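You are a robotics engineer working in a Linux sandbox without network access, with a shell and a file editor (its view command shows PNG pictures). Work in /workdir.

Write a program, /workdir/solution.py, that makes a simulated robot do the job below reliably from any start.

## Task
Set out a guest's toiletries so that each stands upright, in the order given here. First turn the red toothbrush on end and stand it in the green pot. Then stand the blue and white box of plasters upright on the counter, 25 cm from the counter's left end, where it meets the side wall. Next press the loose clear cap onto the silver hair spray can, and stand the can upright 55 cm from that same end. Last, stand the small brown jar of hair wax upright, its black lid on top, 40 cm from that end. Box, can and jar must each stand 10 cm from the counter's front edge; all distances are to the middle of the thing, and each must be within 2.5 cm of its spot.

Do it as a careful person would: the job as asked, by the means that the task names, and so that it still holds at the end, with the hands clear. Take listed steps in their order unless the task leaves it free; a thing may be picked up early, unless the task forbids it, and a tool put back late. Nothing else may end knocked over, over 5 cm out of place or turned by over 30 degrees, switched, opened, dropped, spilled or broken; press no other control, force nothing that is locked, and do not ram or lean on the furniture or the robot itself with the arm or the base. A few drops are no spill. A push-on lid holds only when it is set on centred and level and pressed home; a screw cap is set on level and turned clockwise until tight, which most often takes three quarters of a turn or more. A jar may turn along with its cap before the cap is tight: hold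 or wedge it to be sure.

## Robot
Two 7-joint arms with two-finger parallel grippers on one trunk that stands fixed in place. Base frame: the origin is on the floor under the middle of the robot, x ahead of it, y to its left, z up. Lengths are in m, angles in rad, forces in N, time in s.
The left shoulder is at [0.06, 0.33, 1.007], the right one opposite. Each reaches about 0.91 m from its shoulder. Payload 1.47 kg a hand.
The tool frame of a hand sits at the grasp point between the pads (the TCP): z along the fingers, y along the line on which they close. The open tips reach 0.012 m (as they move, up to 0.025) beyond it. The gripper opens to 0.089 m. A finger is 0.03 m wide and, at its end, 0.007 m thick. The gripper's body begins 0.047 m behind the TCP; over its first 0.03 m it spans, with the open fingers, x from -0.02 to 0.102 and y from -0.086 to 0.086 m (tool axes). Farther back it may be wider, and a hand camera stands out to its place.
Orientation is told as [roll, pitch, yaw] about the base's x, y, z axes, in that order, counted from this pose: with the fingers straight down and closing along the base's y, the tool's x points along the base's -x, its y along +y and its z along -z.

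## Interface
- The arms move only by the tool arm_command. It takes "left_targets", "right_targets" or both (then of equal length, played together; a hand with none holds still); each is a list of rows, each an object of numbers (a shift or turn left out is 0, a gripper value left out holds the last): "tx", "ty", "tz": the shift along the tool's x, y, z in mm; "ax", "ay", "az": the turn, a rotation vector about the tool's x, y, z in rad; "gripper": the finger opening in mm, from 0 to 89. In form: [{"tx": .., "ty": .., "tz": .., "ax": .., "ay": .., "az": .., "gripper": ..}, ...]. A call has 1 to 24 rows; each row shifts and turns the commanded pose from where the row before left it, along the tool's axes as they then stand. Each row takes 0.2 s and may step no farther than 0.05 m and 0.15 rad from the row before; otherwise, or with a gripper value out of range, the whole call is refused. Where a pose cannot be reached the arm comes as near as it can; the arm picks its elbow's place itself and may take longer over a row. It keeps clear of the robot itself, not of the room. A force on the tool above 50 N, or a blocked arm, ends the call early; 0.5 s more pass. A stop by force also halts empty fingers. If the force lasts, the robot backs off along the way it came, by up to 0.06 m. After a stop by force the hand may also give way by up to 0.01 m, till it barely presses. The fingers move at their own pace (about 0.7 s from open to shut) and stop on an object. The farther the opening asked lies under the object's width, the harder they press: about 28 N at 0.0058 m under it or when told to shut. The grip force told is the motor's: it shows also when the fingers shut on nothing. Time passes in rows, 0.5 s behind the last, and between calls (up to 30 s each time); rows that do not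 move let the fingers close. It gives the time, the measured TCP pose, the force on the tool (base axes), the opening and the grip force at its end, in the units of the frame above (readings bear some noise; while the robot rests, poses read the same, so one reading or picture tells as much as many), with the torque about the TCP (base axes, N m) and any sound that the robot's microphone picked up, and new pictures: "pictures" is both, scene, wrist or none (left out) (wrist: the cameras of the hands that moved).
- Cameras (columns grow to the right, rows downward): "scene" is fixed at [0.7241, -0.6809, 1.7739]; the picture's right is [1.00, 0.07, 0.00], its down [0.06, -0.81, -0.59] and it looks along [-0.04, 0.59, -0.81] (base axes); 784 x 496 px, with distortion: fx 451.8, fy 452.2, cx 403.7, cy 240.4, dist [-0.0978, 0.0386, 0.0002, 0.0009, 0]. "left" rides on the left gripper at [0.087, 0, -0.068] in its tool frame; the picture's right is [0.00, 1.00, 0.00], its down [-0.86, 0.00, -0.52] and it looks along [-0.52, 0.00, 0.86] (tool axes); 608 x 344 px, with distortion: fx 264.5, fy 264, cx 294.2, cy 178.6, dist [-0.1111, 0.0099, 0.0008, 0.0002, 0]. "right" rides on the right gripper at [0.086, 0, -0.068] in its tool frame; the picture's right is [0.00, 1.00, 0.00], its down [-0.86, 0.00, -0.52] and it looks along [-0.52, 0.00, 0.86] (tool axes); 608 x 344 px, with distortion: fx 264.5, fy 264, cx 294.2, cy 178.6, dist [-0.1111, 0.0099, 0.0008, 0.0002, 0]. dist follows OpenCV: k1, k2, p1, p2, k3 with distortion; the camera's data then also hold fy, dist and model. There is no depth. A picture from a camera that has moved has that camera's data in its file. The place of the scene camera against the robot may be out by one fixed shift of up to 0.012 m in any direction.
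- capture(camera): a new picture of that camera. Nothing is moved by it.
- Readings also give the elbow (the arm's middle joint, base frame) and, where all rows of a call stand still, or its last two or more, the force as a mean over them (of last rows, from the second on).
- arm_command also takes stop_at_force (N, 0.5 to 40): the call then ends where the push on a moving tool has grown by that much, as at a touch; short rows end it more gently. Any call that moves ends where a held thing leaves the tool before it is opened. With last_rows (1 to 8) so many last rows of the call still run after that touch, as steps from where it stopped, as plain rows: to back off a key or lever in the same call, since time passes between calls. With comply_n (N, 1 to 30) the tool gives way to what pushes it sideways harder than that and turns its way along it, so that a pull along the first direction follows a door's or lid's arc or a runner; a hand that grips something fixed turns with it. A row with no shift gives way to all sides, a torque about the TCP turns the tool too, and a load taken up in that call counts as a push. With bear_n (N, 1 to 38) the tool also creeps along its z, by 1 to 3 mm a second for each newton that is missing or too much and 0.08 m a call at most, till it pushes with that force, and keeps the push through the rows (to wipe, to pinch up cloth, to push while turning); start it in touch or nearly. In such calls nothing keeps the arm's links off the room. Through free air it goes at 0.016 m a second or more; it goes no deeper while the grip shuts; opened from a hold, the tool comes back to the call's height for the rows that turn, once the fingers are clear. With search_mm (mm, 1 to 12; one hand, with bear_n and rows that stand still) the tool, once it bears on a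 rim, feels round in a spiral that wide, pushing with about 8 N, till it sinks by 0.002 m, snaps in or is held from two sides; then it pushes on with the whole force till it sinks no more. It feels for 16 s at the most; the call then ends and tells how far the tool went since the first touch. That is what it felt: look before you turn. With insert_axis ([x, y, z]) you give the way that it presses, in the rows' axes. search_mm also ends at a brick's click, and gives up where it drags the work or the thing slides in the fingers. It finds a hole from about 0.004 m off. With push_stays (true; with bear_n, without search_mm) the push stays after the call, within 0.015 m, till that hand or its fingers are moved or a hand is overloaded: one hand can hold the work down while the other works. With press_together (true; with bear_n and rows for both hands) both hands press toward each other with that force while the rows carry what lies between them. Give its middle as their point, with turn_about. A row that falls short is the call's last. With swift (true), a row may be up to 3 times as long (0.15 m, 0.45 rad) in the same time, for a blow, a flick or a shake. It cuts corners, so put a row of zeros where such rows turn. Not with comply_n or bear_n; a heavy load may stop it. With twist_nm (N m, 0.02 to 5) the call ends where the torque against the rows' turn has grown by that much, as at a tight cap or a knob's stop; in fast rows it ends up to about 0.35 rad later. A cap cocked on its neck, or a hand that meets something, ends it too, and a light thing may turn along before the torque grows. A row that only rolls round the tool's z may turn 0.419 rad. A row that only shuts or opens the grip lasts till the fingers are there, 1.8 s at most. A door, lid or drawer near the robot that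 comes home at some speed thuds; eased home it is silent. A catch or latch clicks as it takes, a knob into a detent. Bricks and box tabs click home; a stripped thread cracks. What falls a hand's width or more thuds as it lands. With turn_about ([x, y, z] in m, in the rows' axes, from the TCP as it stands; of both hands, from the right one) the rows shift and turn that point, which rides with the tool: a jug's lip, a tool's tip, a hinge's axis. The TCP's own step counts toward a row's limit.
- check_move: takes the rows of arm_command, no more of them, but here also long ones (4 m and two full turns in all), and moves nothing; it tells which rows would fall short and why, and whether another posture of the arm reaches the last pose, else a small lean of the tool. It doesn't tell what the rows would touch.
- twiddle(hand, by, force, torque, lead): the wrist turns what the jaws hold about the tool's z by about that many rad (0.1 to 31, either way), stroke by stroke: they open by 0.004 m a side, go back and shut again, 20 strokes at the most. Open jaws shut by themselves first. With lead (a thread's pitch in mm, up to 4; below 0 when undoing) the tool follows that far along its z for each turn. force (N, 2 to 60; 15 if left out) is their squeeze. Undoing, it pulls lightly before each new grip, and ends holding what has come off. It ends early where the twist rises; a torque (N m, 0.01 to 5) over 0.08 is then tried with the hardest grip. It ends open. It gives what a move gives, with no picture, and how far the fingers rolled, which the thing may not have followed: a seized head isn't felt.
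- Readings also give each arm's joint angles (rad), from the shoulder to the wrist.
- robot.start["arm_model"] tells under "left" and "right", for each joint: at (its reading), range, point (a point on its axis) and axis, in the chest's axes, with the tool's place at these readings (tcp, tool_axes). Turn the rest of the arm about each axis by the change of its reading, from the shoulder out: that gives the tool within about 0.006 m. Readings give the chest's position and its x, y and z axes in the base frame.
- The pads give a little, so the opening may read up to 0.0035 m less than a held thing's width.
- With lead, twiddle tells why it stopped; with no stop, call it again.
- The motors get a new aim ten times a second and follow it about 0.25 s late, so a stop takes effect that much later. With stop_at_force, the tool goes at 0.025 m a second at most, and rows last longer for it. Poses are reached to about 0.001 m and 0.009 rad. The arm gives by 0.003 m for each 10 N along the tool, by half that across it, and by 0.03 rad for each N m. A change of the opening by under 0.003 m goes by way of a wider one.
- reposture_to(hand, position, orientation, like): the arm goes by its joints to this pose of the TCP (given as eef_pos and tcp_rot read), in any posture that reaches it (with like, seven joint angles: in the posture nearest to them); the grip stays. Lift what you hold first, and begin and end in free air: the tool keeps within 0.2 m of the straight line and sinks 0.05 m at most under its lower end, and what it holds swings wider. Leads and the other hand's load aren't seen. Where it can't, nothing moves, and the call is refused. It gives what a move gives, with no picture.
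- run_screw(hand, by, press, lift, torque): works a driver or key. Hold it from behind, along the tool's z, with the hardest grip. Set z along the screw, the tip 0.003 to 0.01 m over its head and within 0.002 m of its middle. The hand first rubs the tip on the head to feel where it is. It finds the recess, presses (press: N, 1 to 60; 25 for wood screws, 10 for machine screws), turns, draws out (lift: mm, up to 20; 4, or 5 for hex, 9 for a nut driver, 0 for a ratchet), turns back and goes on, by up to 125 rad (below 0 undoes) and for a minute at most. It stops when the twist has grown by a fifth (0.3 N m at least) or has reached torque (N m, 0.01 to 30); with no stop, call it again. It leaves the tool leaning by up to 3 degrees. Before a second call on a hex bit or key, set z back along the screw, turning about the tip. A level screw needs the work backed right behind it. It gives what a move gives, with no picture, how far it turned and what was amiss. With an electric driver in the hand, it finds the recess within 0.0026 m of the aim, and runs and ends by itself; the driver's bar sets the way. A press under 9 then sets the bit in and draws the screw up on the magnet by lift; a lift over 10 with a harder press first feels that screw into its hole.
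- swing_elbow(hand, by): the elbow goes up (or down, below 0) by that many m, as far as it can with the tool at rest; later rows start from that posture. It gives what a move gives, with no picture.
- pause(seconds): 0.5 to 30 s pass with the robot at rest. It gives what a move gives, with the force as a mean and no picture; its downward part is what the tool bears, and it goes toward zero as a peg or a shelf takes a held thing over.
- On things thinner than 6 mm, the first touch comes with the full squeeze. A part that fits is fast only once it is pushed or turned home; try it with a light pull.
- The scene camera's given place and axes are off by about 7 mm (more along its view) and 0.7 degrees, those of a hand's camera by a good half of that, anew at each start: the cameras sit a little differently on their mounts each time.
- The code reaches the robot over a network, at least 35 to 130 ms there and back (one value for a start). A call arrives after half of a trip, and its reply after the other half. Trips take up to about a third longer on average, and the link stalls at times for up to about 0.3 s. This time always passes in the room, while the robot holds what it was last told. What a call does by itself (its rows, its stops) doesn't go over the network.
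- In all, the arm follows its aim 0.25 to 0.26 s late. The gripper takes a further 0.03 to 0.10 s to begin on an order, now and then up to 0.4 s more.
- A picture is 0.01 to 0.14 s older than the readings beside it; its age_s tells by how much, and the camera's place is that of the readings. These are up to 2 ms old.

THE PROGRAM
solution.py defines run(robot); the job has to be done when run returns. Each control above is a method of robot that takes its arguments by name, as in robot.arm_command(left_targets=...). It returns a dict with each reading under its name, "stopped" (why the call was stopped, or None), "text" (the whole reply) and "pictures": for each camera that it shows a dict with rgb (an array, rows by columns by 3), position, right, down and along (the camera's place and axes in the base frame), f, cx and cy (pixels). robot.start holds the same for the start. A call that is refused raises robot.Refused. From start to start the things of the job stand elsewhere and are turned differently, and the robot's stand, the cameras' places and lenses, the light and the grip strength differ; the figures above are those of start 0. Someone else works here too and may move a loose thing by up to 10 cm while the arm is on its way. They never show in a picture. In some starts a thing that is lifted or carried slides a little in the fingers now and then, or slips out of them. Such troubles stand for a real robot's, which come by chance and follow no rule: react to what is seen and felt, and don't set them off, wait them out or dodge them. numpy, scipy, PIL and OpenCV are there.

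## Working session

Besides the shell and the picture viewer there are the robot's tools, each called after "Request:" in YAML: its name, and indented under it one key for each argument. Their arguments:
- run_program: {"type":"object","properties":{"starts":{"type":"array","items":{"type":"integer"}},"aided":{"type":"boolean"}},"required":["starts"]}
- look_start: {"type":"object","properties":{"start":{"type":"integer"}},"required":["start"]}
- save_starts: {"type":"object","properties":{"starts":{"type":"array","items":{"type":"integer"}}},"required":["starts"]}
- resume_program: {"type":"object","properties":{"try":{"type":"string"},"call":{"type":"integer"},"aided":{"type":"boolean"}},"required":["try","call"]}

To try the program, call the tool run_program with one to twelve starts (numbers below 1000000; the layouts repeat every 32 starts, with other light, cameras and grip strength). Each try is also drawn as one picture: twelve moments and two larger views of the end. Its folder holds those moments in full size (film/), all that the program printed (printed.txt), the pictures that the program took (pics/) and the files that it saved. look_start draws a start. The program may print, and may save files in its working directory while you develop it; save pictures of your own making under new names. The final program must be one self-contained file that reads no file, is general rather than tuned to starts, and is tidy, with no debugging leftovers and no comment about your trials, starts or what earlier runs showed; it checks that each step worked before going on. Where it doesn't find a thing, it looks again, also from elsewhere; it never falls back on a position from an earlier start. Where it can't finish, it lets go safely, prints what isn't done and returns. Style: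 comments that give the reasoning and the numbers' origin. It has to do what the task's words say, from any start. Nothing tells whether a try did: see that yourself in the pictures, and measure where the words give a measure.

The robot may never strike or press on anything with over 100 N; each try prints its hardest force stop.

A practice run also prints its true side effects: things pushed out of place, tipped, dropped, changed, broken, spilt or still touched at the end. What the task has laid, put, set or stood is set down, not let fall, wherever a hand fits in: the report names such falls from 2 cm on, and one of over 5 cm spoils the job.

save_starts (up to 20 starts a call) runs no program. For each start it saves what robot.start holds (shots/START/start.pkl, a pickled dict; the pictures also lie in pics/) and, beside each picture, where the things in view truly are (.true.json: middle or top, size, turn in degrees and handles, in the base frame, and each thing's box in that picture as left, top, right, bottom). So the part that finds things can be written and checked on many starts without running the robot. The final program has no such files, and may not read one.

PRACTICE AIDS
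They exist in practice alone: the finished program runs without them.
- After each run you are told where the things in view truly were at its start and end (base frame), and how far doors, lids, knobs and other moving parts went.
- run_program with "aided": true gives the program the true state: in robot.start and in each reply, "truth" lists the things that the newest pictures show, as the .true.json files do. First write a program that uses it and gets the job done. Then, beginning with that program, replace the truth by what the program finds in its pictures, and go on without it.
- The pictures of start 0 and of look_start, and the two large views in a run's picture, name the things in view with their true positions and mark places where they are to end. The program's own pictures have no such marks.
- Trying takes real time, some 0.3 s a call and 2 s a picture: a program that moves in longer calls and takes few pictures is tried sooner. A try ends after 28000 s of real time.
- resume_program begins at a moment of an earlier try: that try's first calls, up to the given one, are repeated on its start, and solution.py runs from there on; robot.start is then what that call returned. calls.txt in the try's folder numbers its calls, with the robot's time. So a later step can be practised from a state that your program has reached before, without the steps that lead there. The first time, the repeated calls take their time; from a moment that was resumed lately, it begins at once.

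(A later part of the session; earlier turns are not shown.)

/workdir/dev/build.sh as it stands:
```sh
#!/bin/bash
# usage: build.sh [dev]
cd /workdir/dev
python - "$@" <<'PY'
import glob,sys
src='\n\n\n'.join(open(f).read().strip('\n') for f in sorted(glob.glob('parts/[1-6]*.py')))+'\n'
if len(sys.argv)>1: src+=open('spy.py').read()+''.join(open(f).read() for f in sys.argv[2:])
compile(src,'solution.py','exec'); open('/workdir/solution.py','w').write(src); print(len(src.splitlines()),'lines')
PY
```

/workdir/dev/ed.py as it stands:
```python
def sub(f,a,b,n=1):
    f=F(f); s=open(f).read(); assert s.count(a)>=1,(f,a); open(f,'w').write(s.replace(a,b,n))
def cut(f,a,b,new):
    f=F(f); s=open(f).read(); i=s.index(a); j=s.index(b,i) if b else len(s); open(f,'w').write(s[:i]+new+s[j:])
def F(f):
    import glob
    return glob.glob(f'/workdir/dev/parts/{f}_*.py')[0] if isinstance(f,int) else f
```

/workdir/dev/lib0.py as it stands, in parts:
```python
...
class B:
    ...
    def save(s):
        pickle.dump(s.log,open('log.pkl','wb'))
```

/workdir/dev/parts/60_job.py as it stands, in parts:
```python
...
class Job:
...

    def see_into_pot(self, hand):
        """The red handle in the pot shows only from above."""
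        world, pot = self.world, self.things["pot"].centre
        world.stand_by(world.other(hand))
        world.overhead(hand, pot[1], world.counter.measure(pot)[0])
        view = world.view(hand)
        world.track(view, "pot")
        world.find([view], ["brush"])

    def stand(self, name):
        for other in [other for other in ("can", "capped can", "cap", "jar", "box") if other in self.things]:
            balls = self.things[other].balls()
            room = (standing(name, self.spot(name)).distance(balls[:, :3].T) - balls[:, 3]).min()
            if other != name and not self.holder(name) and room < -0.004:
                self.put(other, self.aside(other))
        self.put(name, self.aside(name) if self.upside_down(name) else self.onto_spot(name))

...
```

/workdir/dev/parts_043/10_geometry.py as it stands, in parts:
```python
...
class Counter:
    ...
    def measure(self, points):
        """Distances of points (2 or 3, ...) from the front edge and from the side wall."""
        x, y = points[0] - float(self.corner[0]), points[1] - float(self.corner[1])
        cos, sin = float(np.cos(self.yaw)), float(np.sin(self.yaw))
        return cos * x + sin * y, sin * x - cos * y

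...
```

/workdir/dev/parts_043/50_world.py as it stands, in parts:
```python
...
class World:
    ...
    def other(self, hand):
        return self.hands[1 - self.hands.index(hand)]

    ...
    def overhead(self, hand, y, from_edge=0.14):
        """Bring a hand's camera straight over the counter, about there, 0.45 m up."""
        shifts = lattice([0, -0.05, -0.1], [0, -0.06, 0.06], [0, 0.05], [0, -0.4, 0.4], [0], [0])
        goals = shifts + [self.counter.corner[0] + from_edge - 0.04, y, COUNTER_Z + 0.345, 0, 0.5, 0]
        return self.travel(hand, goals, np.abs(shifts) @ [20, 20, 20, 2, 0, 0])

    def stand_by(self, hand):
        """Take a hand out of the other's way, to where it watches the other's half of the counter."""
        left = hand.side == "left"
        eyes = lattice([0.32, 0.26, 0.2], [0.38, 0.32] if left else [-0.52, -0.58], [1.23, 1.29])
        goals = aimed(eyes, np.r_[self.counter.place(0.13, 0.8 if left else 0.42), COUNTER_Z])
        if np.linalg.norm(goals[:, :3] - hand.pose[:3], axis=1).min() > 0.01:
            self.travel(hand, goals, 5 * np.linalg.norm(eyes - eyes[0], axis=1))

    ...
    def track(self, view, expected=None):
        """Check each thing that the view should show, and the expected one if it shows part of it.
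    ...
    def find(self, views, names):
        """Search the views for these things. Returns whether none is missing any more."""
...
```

```bash
cd /workdir/dev; cat rp.py; cat spy.py; cat lg.sh
```

```text
# rebuild a Job from a logged picture entry
import pickle,glob,sys,types,numpy as np
src='\n\n\n'.join(open(f).read().strip('\n') for f in sorted(glob.glob('/workdir/dev/parts/[1-6]*.py')))+'\n'
open('/tmp/rp_all.py','w').write(src); S=types.ModuleType('rp_all'); sys.modules['rp_all']=S; exec(compile(src,'/tmp/rp_all.py','exec'),S.__dict__)
def r2(v): return np.round(np.asarray(v,float),2).tolist()
def job(run,i):
    e=pickle.load(open(f'/workdir/runs/{run}/log.pkl','rb'))[i]
    st=pickle.load(open(f'/workdir/shots/{int(run.split("start")[1])%32}/start.pkl','rb'))
    R=types.SimpleNamespace(start=dict(e['state'],arm_model=st['arm_model']))
    j=S.Job(R); w=j.world; w.counter=S.Counter(*e['counter'])
    for t in e['things']: w.things[t[0]]=S.Thing(*t)
    for h in w.hands:
        t=e['held'][h.side]; h.held=t and S.Thing(*t); h.width=h.gap; h.mount=e['mounts'][h.side]
    j.e=e; return j
def index(run,n):
    return [i for i,e in enumerate(pickle.load(open(f'/workdir/runs/{run}/log.pkl','rb'))) if e['n']==n][0]


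# ======================= dev wrapper =======================
import time, pickle, os, sys, traceback
NAMES={'brush':'toothbrush','pot':'toothbrush pot','box':'box of plasters','can':'hair spray can','cap':'hair spray cap','jar':'hair wax tin'}
LOG=None; SPY=None
def log(*a):
    print(f'[{SPY.n:3d} {SPY.state["t"]:6.1f}]',*a,file=LOG,flush=True)
class Spy:
    def __init__(s,robot):
        s._r=robot; s.start=robot.start; s.Refused=robot.Refused; s.T={}; s.log=[]; s.state=dict(robot.start); s.note=''; s.n=0; s.job=None; s.events=[]
    def _take(s,rep):
        s.state.update({k:v for k,v in rep.items() if k not in('pictures','truth','arm_model')})
        for t in rep.get('truth') or []:
            if 'centre' not in t and t['name']=='toothbrush pot': t=dict(t,centre=[t['top'][0],t['top'][1],0.866])
            o=s.T.get(t['name'])
            if o and 'centre' in t and t['name'] in NAMES.values() and np.linalg.norm(np.subtract(o['centre'],t['centre']))>0.004:
                d=[np.linalg.norm(np.subtract(s.state[h+'_eef_pos'],t['centre'])) for h in('left','right')]
                if min(d)>0.16: log(f"  !! {t['name']} moved {o['centre']} -> {t['centre']} tilt {t.get('tilt')} yaw {o.get('yaw')}->{t.get('yaw')} hands {np.round(d,2)}")
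            s.T[t['name']]=t
        for c,p in (rep.get('pictures') or {}).items():
            if c=='scene': continue
            p=dict(p); p['png']=cv2.imencode('.png',p.pop('rgb'))[1]
            e=dict(cam=c,pic=p,state=dict(s.state),truth=dict(s.T),fresh=[t['name'] for t in rep.get('truth') or []],note=s.note,n=s.n)
            if s.job:
                w=s.job.world; pk=lambda t:t and (t.name,t.centre.copy(),t.axes.copy())
                e.update(things=[pk(t) for t in w.things.values()],held={h.side:pk(h.held) for h in w.hands},mounts={h.side:h.mount for h in w.hands},counter=w.counter and (w.counter.corner,w.counter.yaw),balls={h.side:h.balls() for h in w.hands})
            s.log.append(e)
        if s.job and s.job.world.counter and 'short counter' in s.T:
            P,A,_=s.job.world.hands[0].arm.forward(np.array([s.state['left_joint angles']])); a=A[0,3,1]; cl=s.T['short counter']['top'][1]+.31-(P[0,3,1]+.11*a+.048*np.sqrt(1-a*a))
            if cl<.02 and s.n>4: log(f'  !! elbow {cl:.3f}',r2(s.state['left_joint angles']))
            b=A[0,5,1]; cl=s.T['short counter']['top'][1]+.31-(P[0,5,1]+max(.083*b,-.048*b)+.0375*np.sqrt(1-b*b))
            if cl<.015 and s.n>4: log(f'  !! wrist {cl:.3f}',r2(s.state['left_joint angles']))
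        if 'leant' in rep['text']: log('  !! leant',[l for l in rep['text'].splitlines() if 'leant' in l])
        if rep.get('stopped') and 'as much as was asked' not in rep['stopped']: log('  !! stop:',rep['stopped'])
        for l in rep['text'].splitlines():
            if l.startswith('heard'): log('  ',l)
    def __getattr__(s,n):
        f=getattr(s._r,n)
        def g(**k):
            rep=f(**k); s.n+=1; s._take(rep); return rep
        return g
def mm(v): return np.round(np.asarray(v)*1000,1).tolist()
def r2(v): return np.round(np.asarray(v,float),2).tolist()
def err(th):
    t=SPY.T.get(NAMES.get('can' if th.name=='capped can' else th.name))
    if not t: return ''
    return f"err {mm(th.centre-t['centre'])} tilt {t.get('tilt')} yaw {t.get('yaw')}"
def desc(th): return f"{th.name} {mm(th.centre)} up {r2(th.up)} x {r2(th.axes[:,0])} {err(th)}"
def wrap_fn(owner,name,after=None,before=None):
    f=owner[name] if isinstance(owner,dict) else getattr(owner,name)
    def g(*a,**k):
        if before: before(*a,**k)
        t0=time.process_time(); r=f(*a,**k)
        if after: after(r,time.process_time()-t0,*a,**k)
        return r
    if isinstance(owner,dict): owner[name]=g
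    else: setattr(owner,name,g)
G=globals()
wrap_fn(G,'fit_on_counter',lambda r,t,v,th,pl,*a:log(f'      fit n={len(pl)} v={len(v)} d={np.linalg.norm(v[-1].position-r[0].centre):.2f} s={r[1]:.2f}',desc(r[0])))
wrap_fn(G,'fit_in_pot',lambda r,t,v,pot:log(f'      inpot s={r[1]:.2f}',desc(r[0])))
wrap_fn(G,'fit_in_hand',lambda r,t,v,held,tool:log(f'    inhand {held.name} shift {mm(r.centre-held.centre)} turn {np.arcsin(np.cross(held.up,r.up)[1]):.3f} | old {err(held.moved(*tool))} | new {err(r.moved(*tool))}'))
wrap_fn(G,'calibrated',lambda r,t,v:log('   calib',mm(r[0]),round(r[1],2)))
wrap_fn(G,'find_counter',lambda r,t,v:log('   counter',mm(r[0].corner),round(r[0].yaw,4),round(r[1],2),'true',SPY.T.get('short counter') and mm(np.add(SPY.T['short counter']['top'][:2],[-.385,.31]))))
wrap_fn(World,'view',None,lambda w,h,*a:log('    view',h.side,len(SPY.log),r2(h.pose)))
wrap_fn(World,'find_missing',None,lambda w:w.missing and (log('!! find missing',w.missing),SPY.events.append('missing '+','.join(w.missing))))
wrap_fn(World,'travel',lambda r,t,w,h,*a:r or log('!! no travel',h.side))
wrap_fn(Job,'plan_pick',lambda r,t,j,h,n,g,w:log('plan_pick',h.side,n,r[0] and r2(r[0].pose),f'{t:.1f}s'))
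wrap_fn(Job,'close_on',lambda r,t,j,h,*a:log('  holding',h.held.name,round(h.gap,4),err(h.held.moved(*h.measured()))))
wrap_fn(Job,'carry',lambda r,t,j,h,*a:log('  carried to',r2(r),round(h.gap,4),f'{t:.1f}s',h.held.name,err(h.held.moved(*h.measured()))))
wrap_fn(Job,'let_go',lambda r,t,j,h,*a:log('  let go',desc(r)))
wrap_fn(Hand,'feel',lambda r,t,h,p,f,*a:log('   feel',f,r,'short of aim',mm(h.measured()[0]-p[:3]),'F',h.read('force').tolist(),'gap',round(h.gap,4)))
_st=Hand.straighten
def _s(h):
    q,n,p=h.joints,SPY.n,h.pose; _st(h)
    if SPY.n>n: log('  straightened',h.side,r2(q),'->',r2(h.joints),mm(h.pose-p))
Hand.straighten=_s
wrap_fn(Hand,'load',lambda r,t,h,*a:log('   load',r))
wrap_fn(Job,'make_way',None,lambda j,n,g:(log('!! make way',n),SPY.events.append('make way '+n)))
_ti=Trouble.__init__
def _t(self,m): log('!! TROUBLE',m); _ti(self,m)
Trouble.__init__=_t
_ji=Job.__init__
def _j(self,r): _ji(self,r); SPY.job=self
Job.__init__=_j
_run=run
def run(robot):
    global LOG,SPY
    LOG=open('log.txt','w'); SPY=Spy(robot); SPY._take(robot.start)
    try: _run(SPY)
    except Exception: traceback.print_exc(file=LOG); print(traceback.format_exc()[-600:])
    finally:
        if SPY.events: print(SPY.events)
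        if SPY.job and SPY.job.world.counter:
            for t in SPY.job.things.values(): log('END',desc(t))
        pickle.dump(SPY.log,open('log.pkl','wb')); LOG.close()
#!/bin/bash
# lg.sh run from to : log without routine fits
awk -v a=${2:-0} -v b=${3:-9999} '{n=substr($0,2,3)+0; if(n>=a && n<=b) print}' /workdir/runs/$1/log.txt | grep -v "${4:-fit n=1 v=1\|  view }" | sed 's/up \[0.0, 0.0, 1.0\] x \[1.0, 0.0, 0.0\] //; s/ \+/ /g' | cut -c1-210
```

```bash
cd /workdir/runs/046_start3008/pics; ls *.png | tail -42 | tr '\n' ' '; python - <<'E'
from PIL import Image, ImageDraw
import glob
fs=sorted(glob.glob('*.png'))
sel=[f for f in fs if 127<=int(f[:3])<=164]
print(sel)
W=Image.new('RGB',(608*3,344*((len(sel)+2)//3)))
for i,f in enumerate(sel):
    im=Image.open(f).convert('RGB'); ImageDraw.Draw(im).text((5,5),f,fill=(255,0,0)); W.paste(im,(608*(i%3),344*(i//3)))
W.save('/workdir/dev/m1.png')
E
```

```text
147_left.png 148_right.png 153_right.png 156_left.png 159_right.png 161_right.png 164_right.png 168_left.png 170_right.png 172_right.png 176_right.png 179_left.png 182_right.png 184_right.png 187_right.png 191_left.png 193_right.png 195_right.png 199_right.png 202_left.png 204_right.png 207_right.png 210_right.png 215_left.png 217_right.png 219_right.png 222_right.png 226_left.png 228_right.png 230_right.png 233_right.png 237_left.png 239_right.png 241_right.png 244_right.png 248_left.png 250_right.png 252_right.png 255_right.png 259_left.png 261_right.png 263_right.png ['127_left.png', '128_right.png', '130_left.png', '131_right.png', '135_left.png', '141_left.png', '142_right.png', '147_left.png', '148_right.png', '153_right.png', '156_left.png', '159_right.png', '161_right.png', '164_right.png']
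```

View /workdir/dev/m1.png

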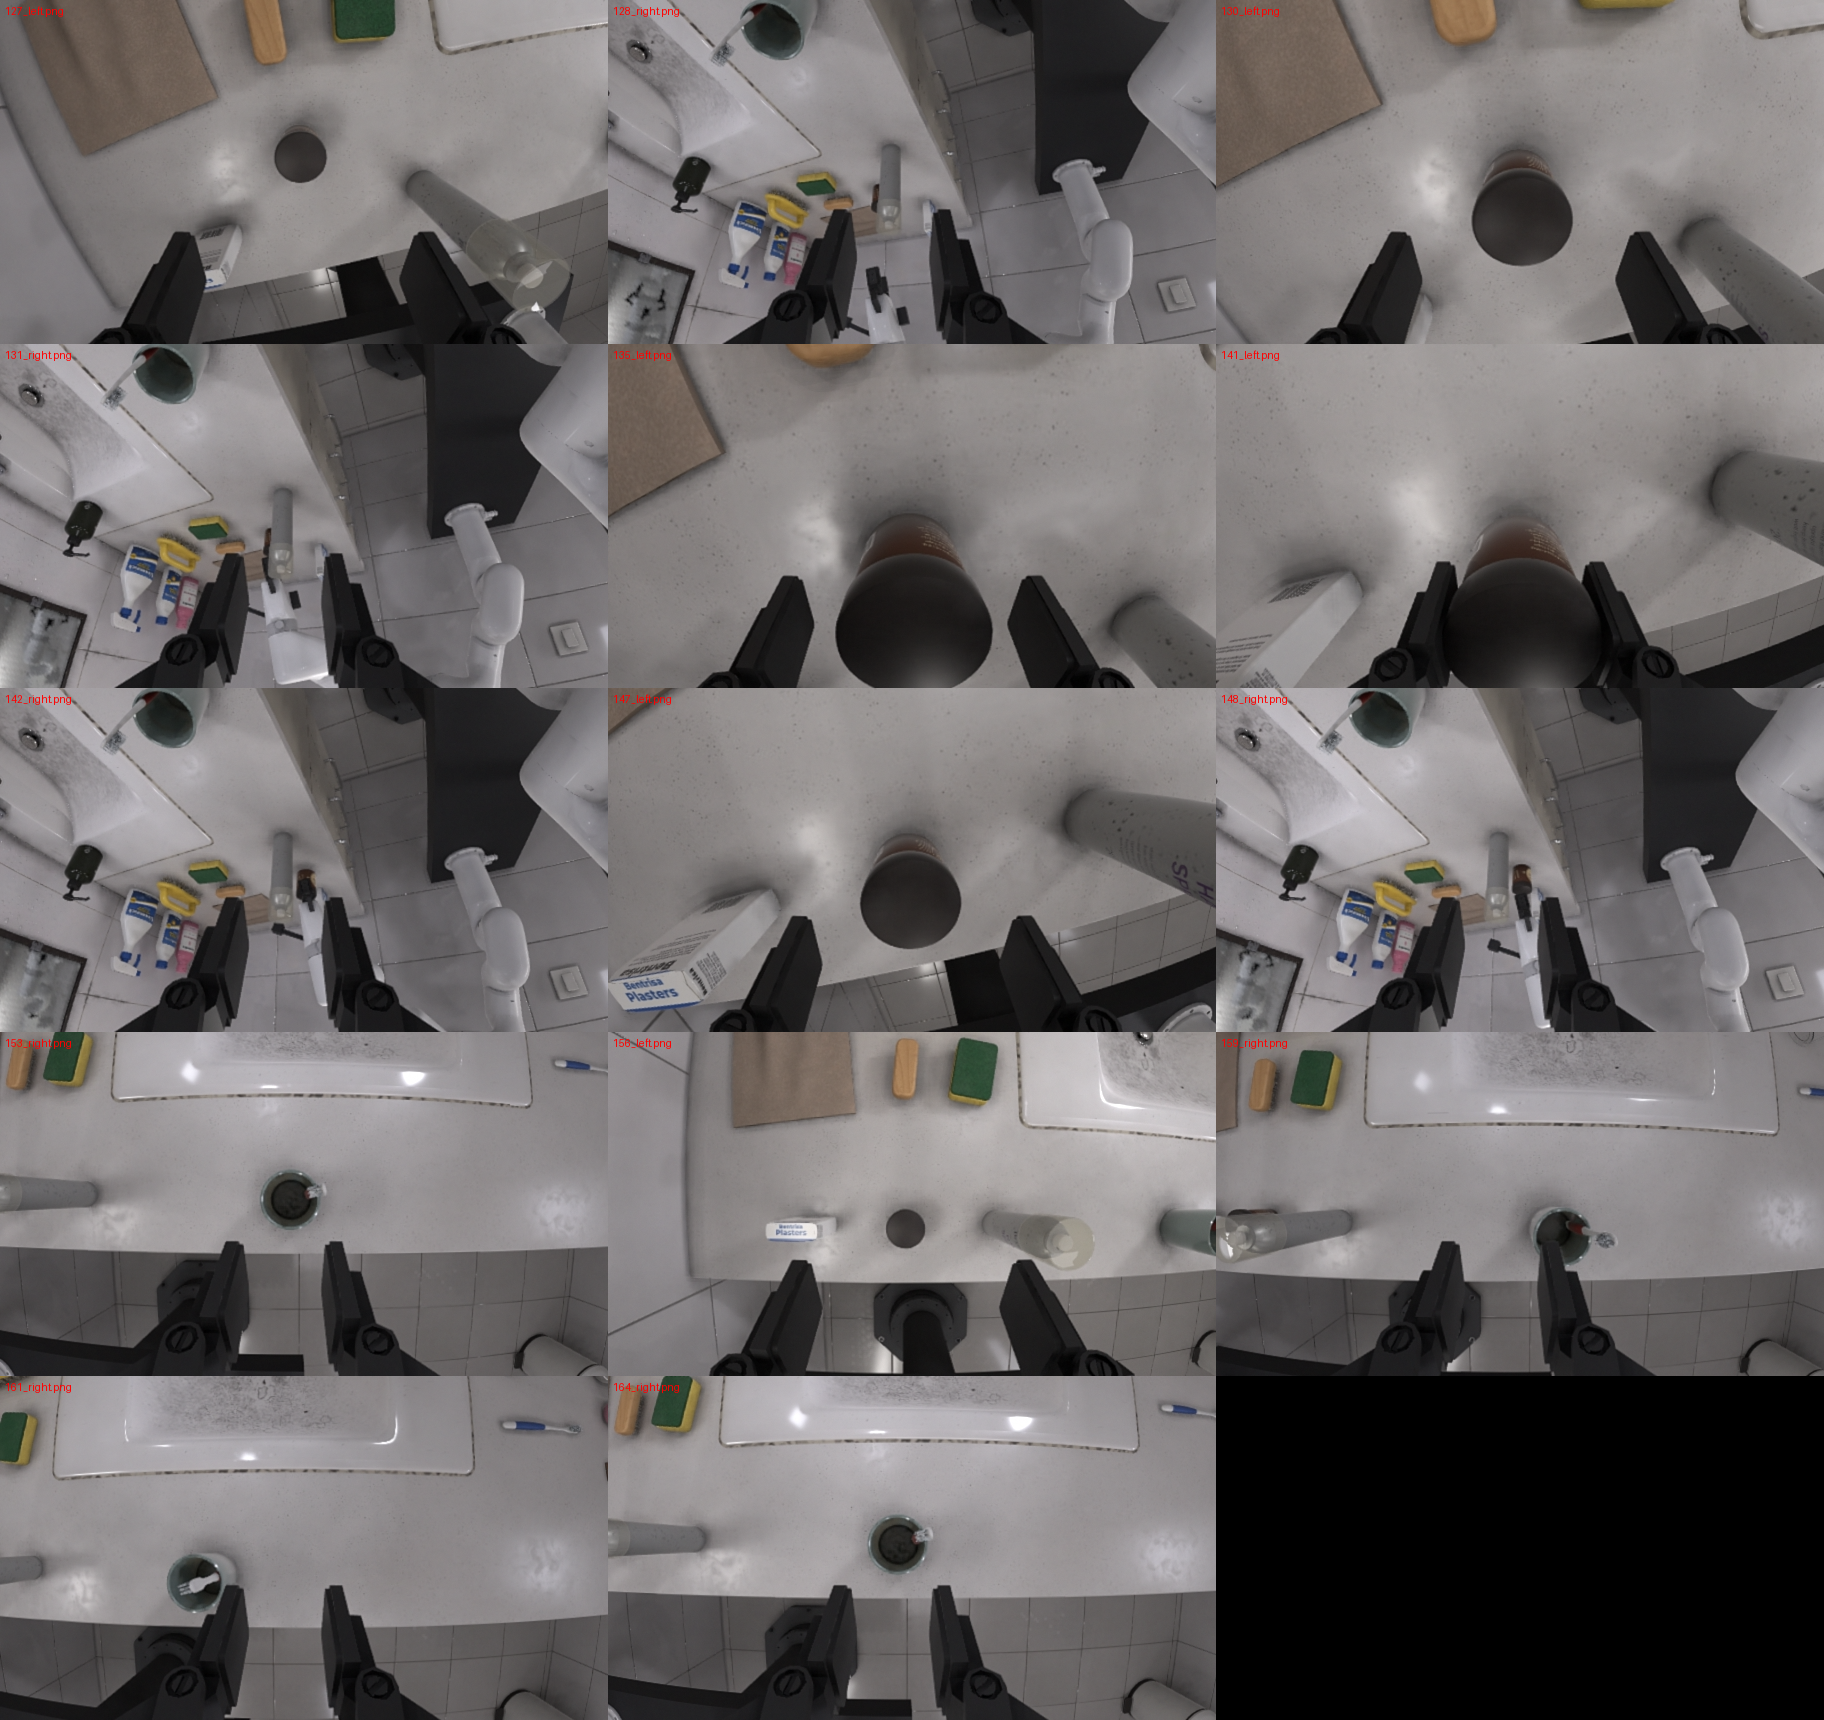

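```bash
cd /workdir/dev; python - <<'E'
from ed import *
cut(60,"    def see_into_pot(self, hand):","    def stand(self, name):",'''    def see_into_pot(self, hand):
        """The red handle in the pot shows only from above, and from some places the head hides it."""
        world = self.world
        world.stand_by(world.other(hand))
        for aside in (0, 0.08, -0.08):
            pot = self.things["pot"].centre
            world.overhead(hand, pot[Y] + aside, world.counter.measure(pot)[0])
            view = world.view(hand)
            world.track(view, "pot")
            world.find([view], ["brush"])
            if world.potted:
                return

''')
E
./build.sh dev; cd /workdir/runs/046_start3005/pics; python - <<'E'
from PIL import Image, ImageDraw
import glob
fs=sorted(glob.glob('*.png'))
sel=[f for f in fs if 30<=int(f[:3])<=90]
print(sel)
sel=sel[:15]
W=Image.new('RGB',(608*3,344*((len(sel)+2)//3)))
for i,f in enumerate(sel):
    im=Image.open(f).convert('RGB'); ImageDraw.Draw(im).text((5,5),f,fill=(255,0,0)); W.paste(im,(608*(i%3),344*(i//3)))
W.save('/workdir/dev/m1.png')
E
```

```text
2022 lines
['037_right.png', '038_left.png', '042_left.png', '046_right.png', '047_left.png', '051_left.png', '057_right.png', '058_left.png', '063_right.png', '064_left.png', '068_right.png', '069_left.png', '071_right.png', '072_left.png', '076_right.png', '087_right.png', '088_left.png']
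```

View /workdir/dev/m1.png

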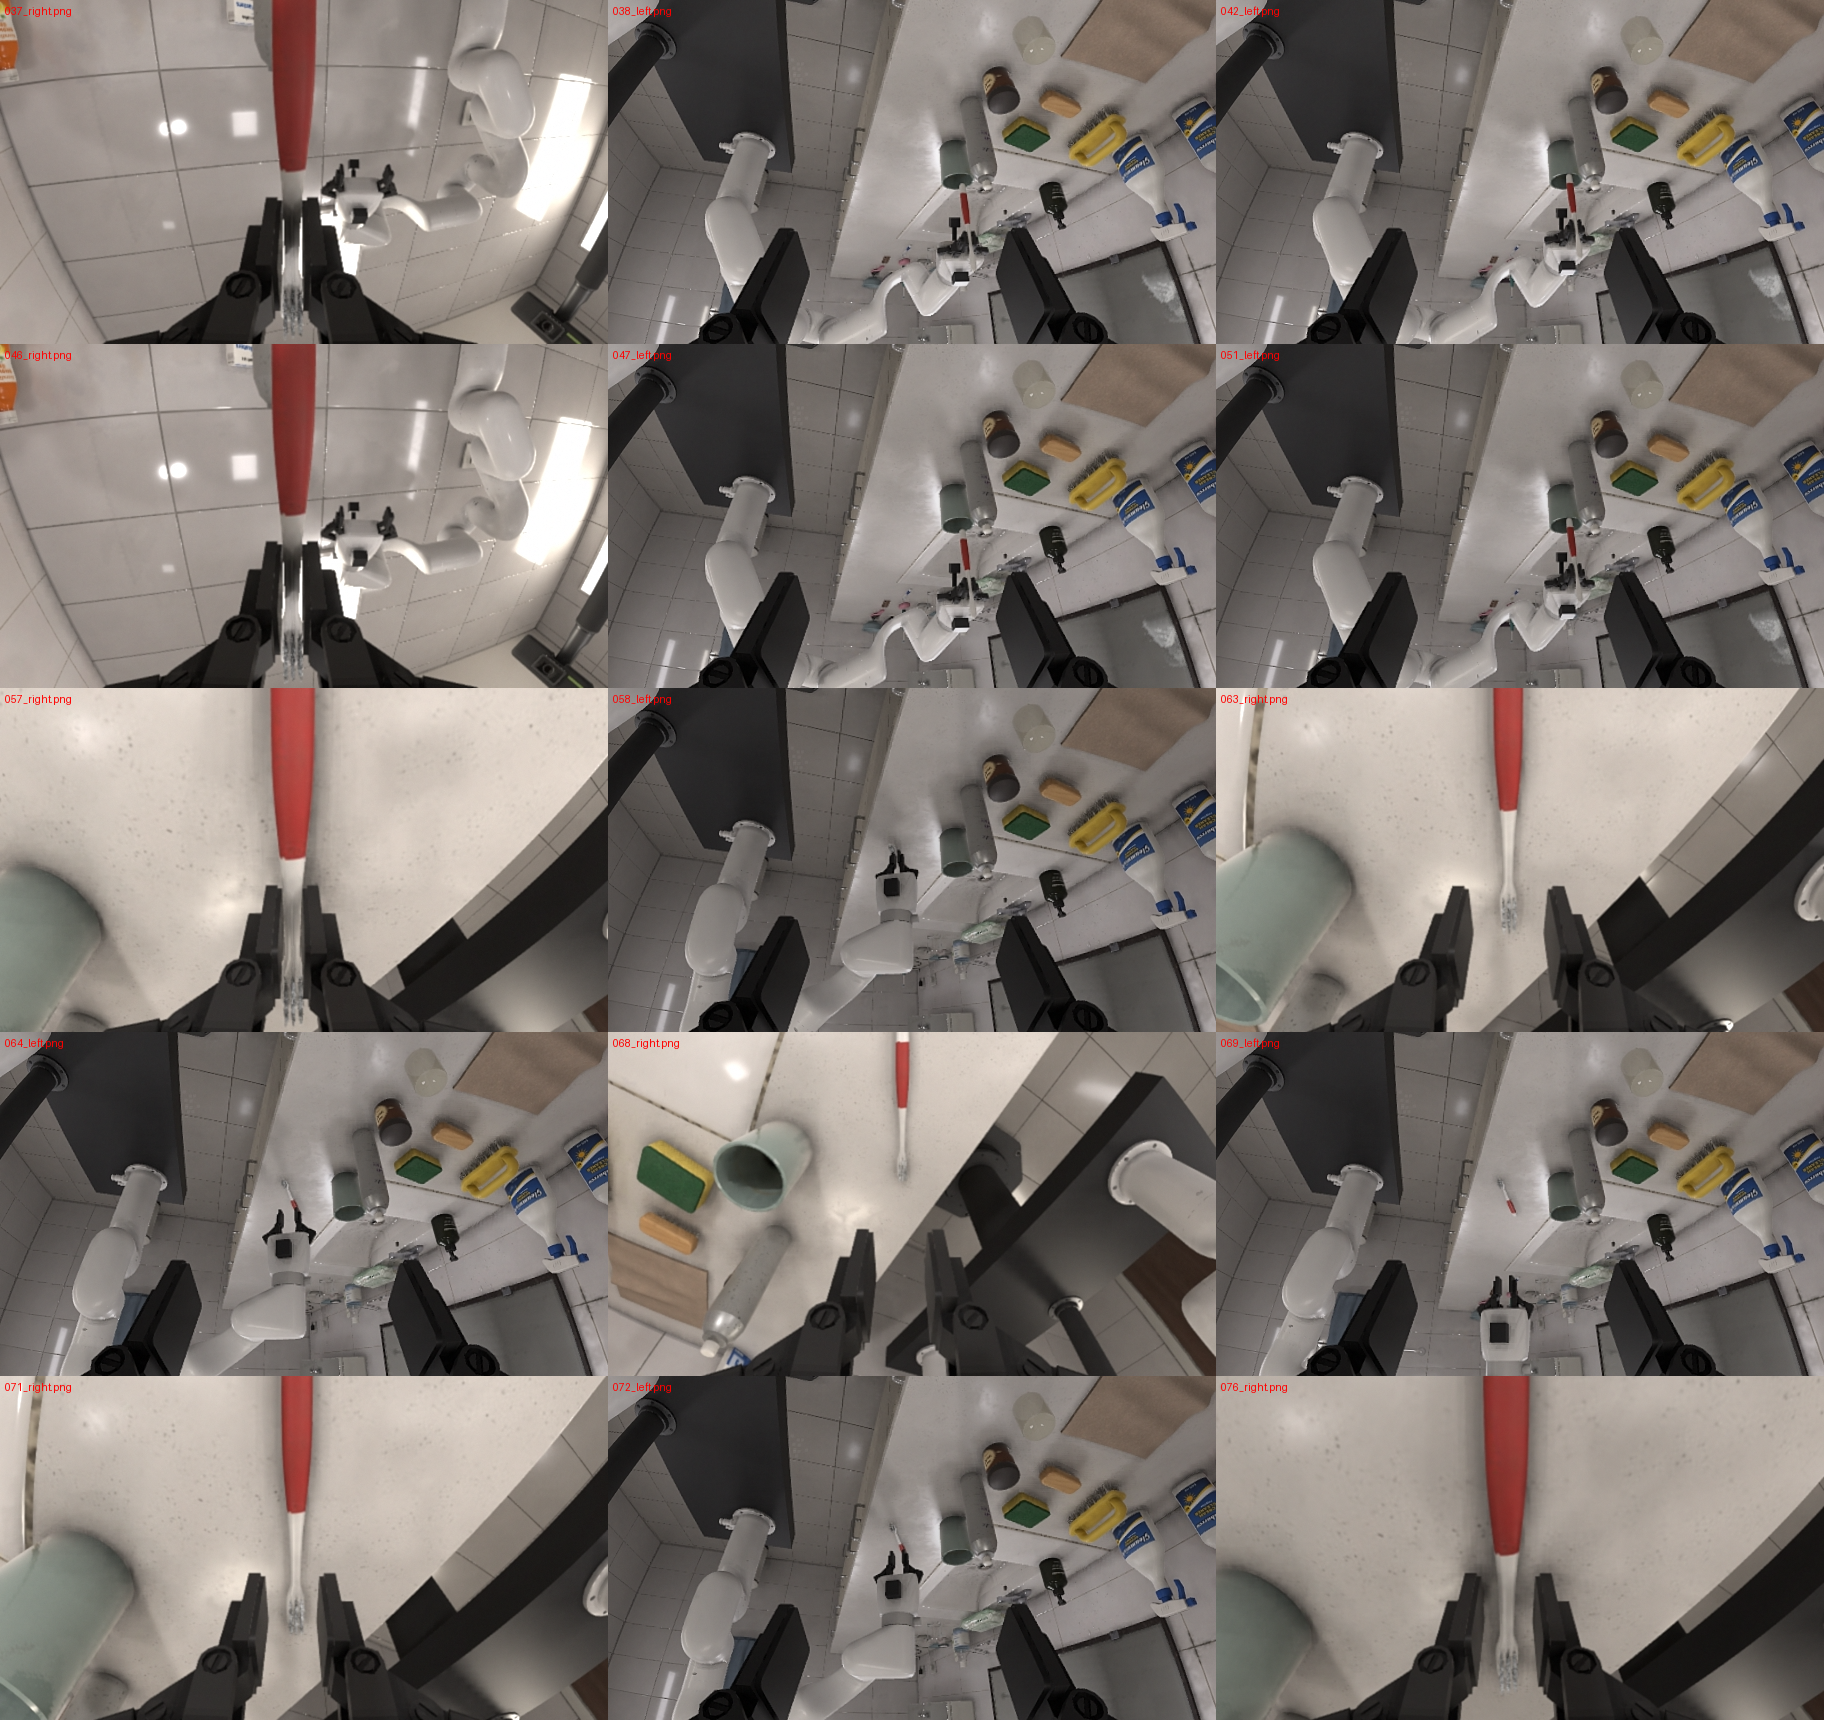

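Request:
run_program:
  starts: [3005,3011]
  aided: true

```text
start 3005: the program ran to its end; ended at 252 s after 127 calls; force stops 0; side effects: none; picture: runs/047_start3005/film.png
truly, at the start (base frame, m): toothbrush middle [0.497, -0.31, 0.824], turned 165.0 degrees; toothbrush pot top [0.597, -0.094, 0.822], turned 39.0 degrees; box of plasters middle [0.559, 0.492, 0.868], turned -40.0 degrees; short counter top [0.765, 0.22, 0.816], turned -90.0 degrees; hair spray can middle [0.565, 0.056, 0.91], turned 154.0 degrees; hair wax tin middle [0.58, 0.13, 0.85], turned -90.0 degrees; spray button middle [0.565, 0.056, 1.013], slid to -0.0 (shut 0.0, open 0.003); toothbrush pot middle [0.597, -0.094, 0.866], turned 39.0 degrees; wax tin lid middle [0.58, 0.13, 0.88], turned -90.0 degrees; hair spray cap middle [0.58, 0.23, 0.846], turned -90.0 degrees
truly, at the end (base frame, m): toothbrush middle [0.591, -0.069, 0.917], turned 123.0 degrees; toothbrush pot top [0.597, -0.094, 0.822], turned 39.0 degrees; box of plasters middle [0.483, 0.28, 0.868], turned -90.0 degrees; short counter top [0.765, 0.22, 0.816], turned -90.0 degrees; hair spray can middle [0.48, -0.019, 0.91], turned 154.0 degrees; hair wax tin middle [0.483, 0.132, 0.85], turned -90.0 degrees; spray button middle [0.48, -0.019, 1.013], slid to -0.0 (shut 0.0, open 0.003); hair spray cap middle [0.48, -0.019, 0.997], turned -165.0 degrees; wax tin lid middle [0.483, 0.132, 0.88], turned -90.0 degrees; toothbrush pot middle [0.597, -0.094, 0.866], turned 39.0 degrees; nail brush middle [0.73, 0.13, 0.833], turned -5.0 degrees; sponge middle [0.73, 0.02, 0.832]
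truly, parts that move: spray button slides from 0 (shut) to 3 (open) mm: -0 at the start, -0 to -0 on the way, -0 at the end; left cupboard door turns from 0 (shut) to 95 (open) degrees: 0 at the start, 0 to 0 on the way, 0 at the end; soap pump slides from 0 (shut) to 15 (open) mm: -0 at the start, -0 to -0 on the way, -0 at the end; top towel drawer slides from 0 (shut) to 400 (open) mm: 0 at the start, 0 to 0 on the way, 0 at the end; second towel drawer slides from 0 (shut) to 400 (open) mm: 0 at the start, 0 to 0 on the way, 0 at the end
Done: the toothbrush stands in the pot, and box, capped can and jar stand on their spots.

start 3011: the program ran to its end; ended at 234 s after 123 calls; force stops 0; side effects: none; picture: runs/047_start3011/film.png
truly, at the start (base frame, m): toothbrush middle [0.521, -0.362, 0.824], turned -90.0 degrees; toothbrush pot top [0.432, -0.2, 0.822], turned 109.0 degrees; box of plasters middle [0.561, 0.476, 0.868], turned -40.0 degrees; short counter top [0.765, 0.22, 0.816], turned -90.0 degrees; hair spray can middle [0.503, 0.109, 0.91], turned 73.0 degrees; hair wax tin middle [0.58, 0.13, 0.85], turned -90.0 degrees; spray button middle [0.503, 0.109, 1.013], slid to -0.0 (shut 0.0, open 0.003); toothbrush pot middle [0.432, -0.2, 0.866], turned 109.0 degrees; wax tin lid middle [0.58, 0.13, 0.88], turned -90.0 degrees
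truly, at the end (base frame, m): toothbrush middle [0.442, -0.224, 0.916], turned -58.0 degrees; toothbrush pot top [0.432, -0.2, 0.822], turned 109.0 degrees; box of plasters middle [0.479, 0.28, 0.868], turned 90.0 degrees; short counter top [0.765, 0.22, 0.816], turned -90.0 degrees; hair spray can middle [0.479, -0.017, 0.91], turned 74.0 degrees; hair wax tin middle [0.48, 0.133, 0.85], turned -90.0 degrees; spray button middle [0.479, -0.017, 1.013], slid to -0.0 (shut 0.0, open 0.003); hair spray cap middle [0.479, -0.017, 0.997], turned -89.0 degrees; wax tin lid middle [0.48, 0.133, 0.88], turned -90.0 degrees; nail brush middle [0.73, 0.13, 0.833], turned -5.0 degrees; toothbrush pot middle [0.432, -0.2, 0.866], turned 109.0 degrees; sponge middle [0.73, 0.02, 0.832]
truly, parts that move: spray button slides from 0 (shut) to 3 (open) mm: -0 at the start, -0 to -0 on the way, -0 at the end; drain stopper slides from 0 (shut) to 11 (open) mm: -0 at the start, -0 to -0 on the way, -0 at the end; left cupboard door turns from 0 (shut) to 95 (open) degrees: 0 at the start, 0 to 0 on the way, 0 at the end; top towel drawer slides from 0 (shut) to 400 (open) mm: 0 at the start, 0 to 0 on the way, 0 at the end; second towel drawer slides from 0 (shut) to 400 (open) mm: 0 at the start, 0 to 0 on the way, 0 at the end
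Done: the toothbrush stands in the pot, and box, capped can and jar stand on their spots.
```

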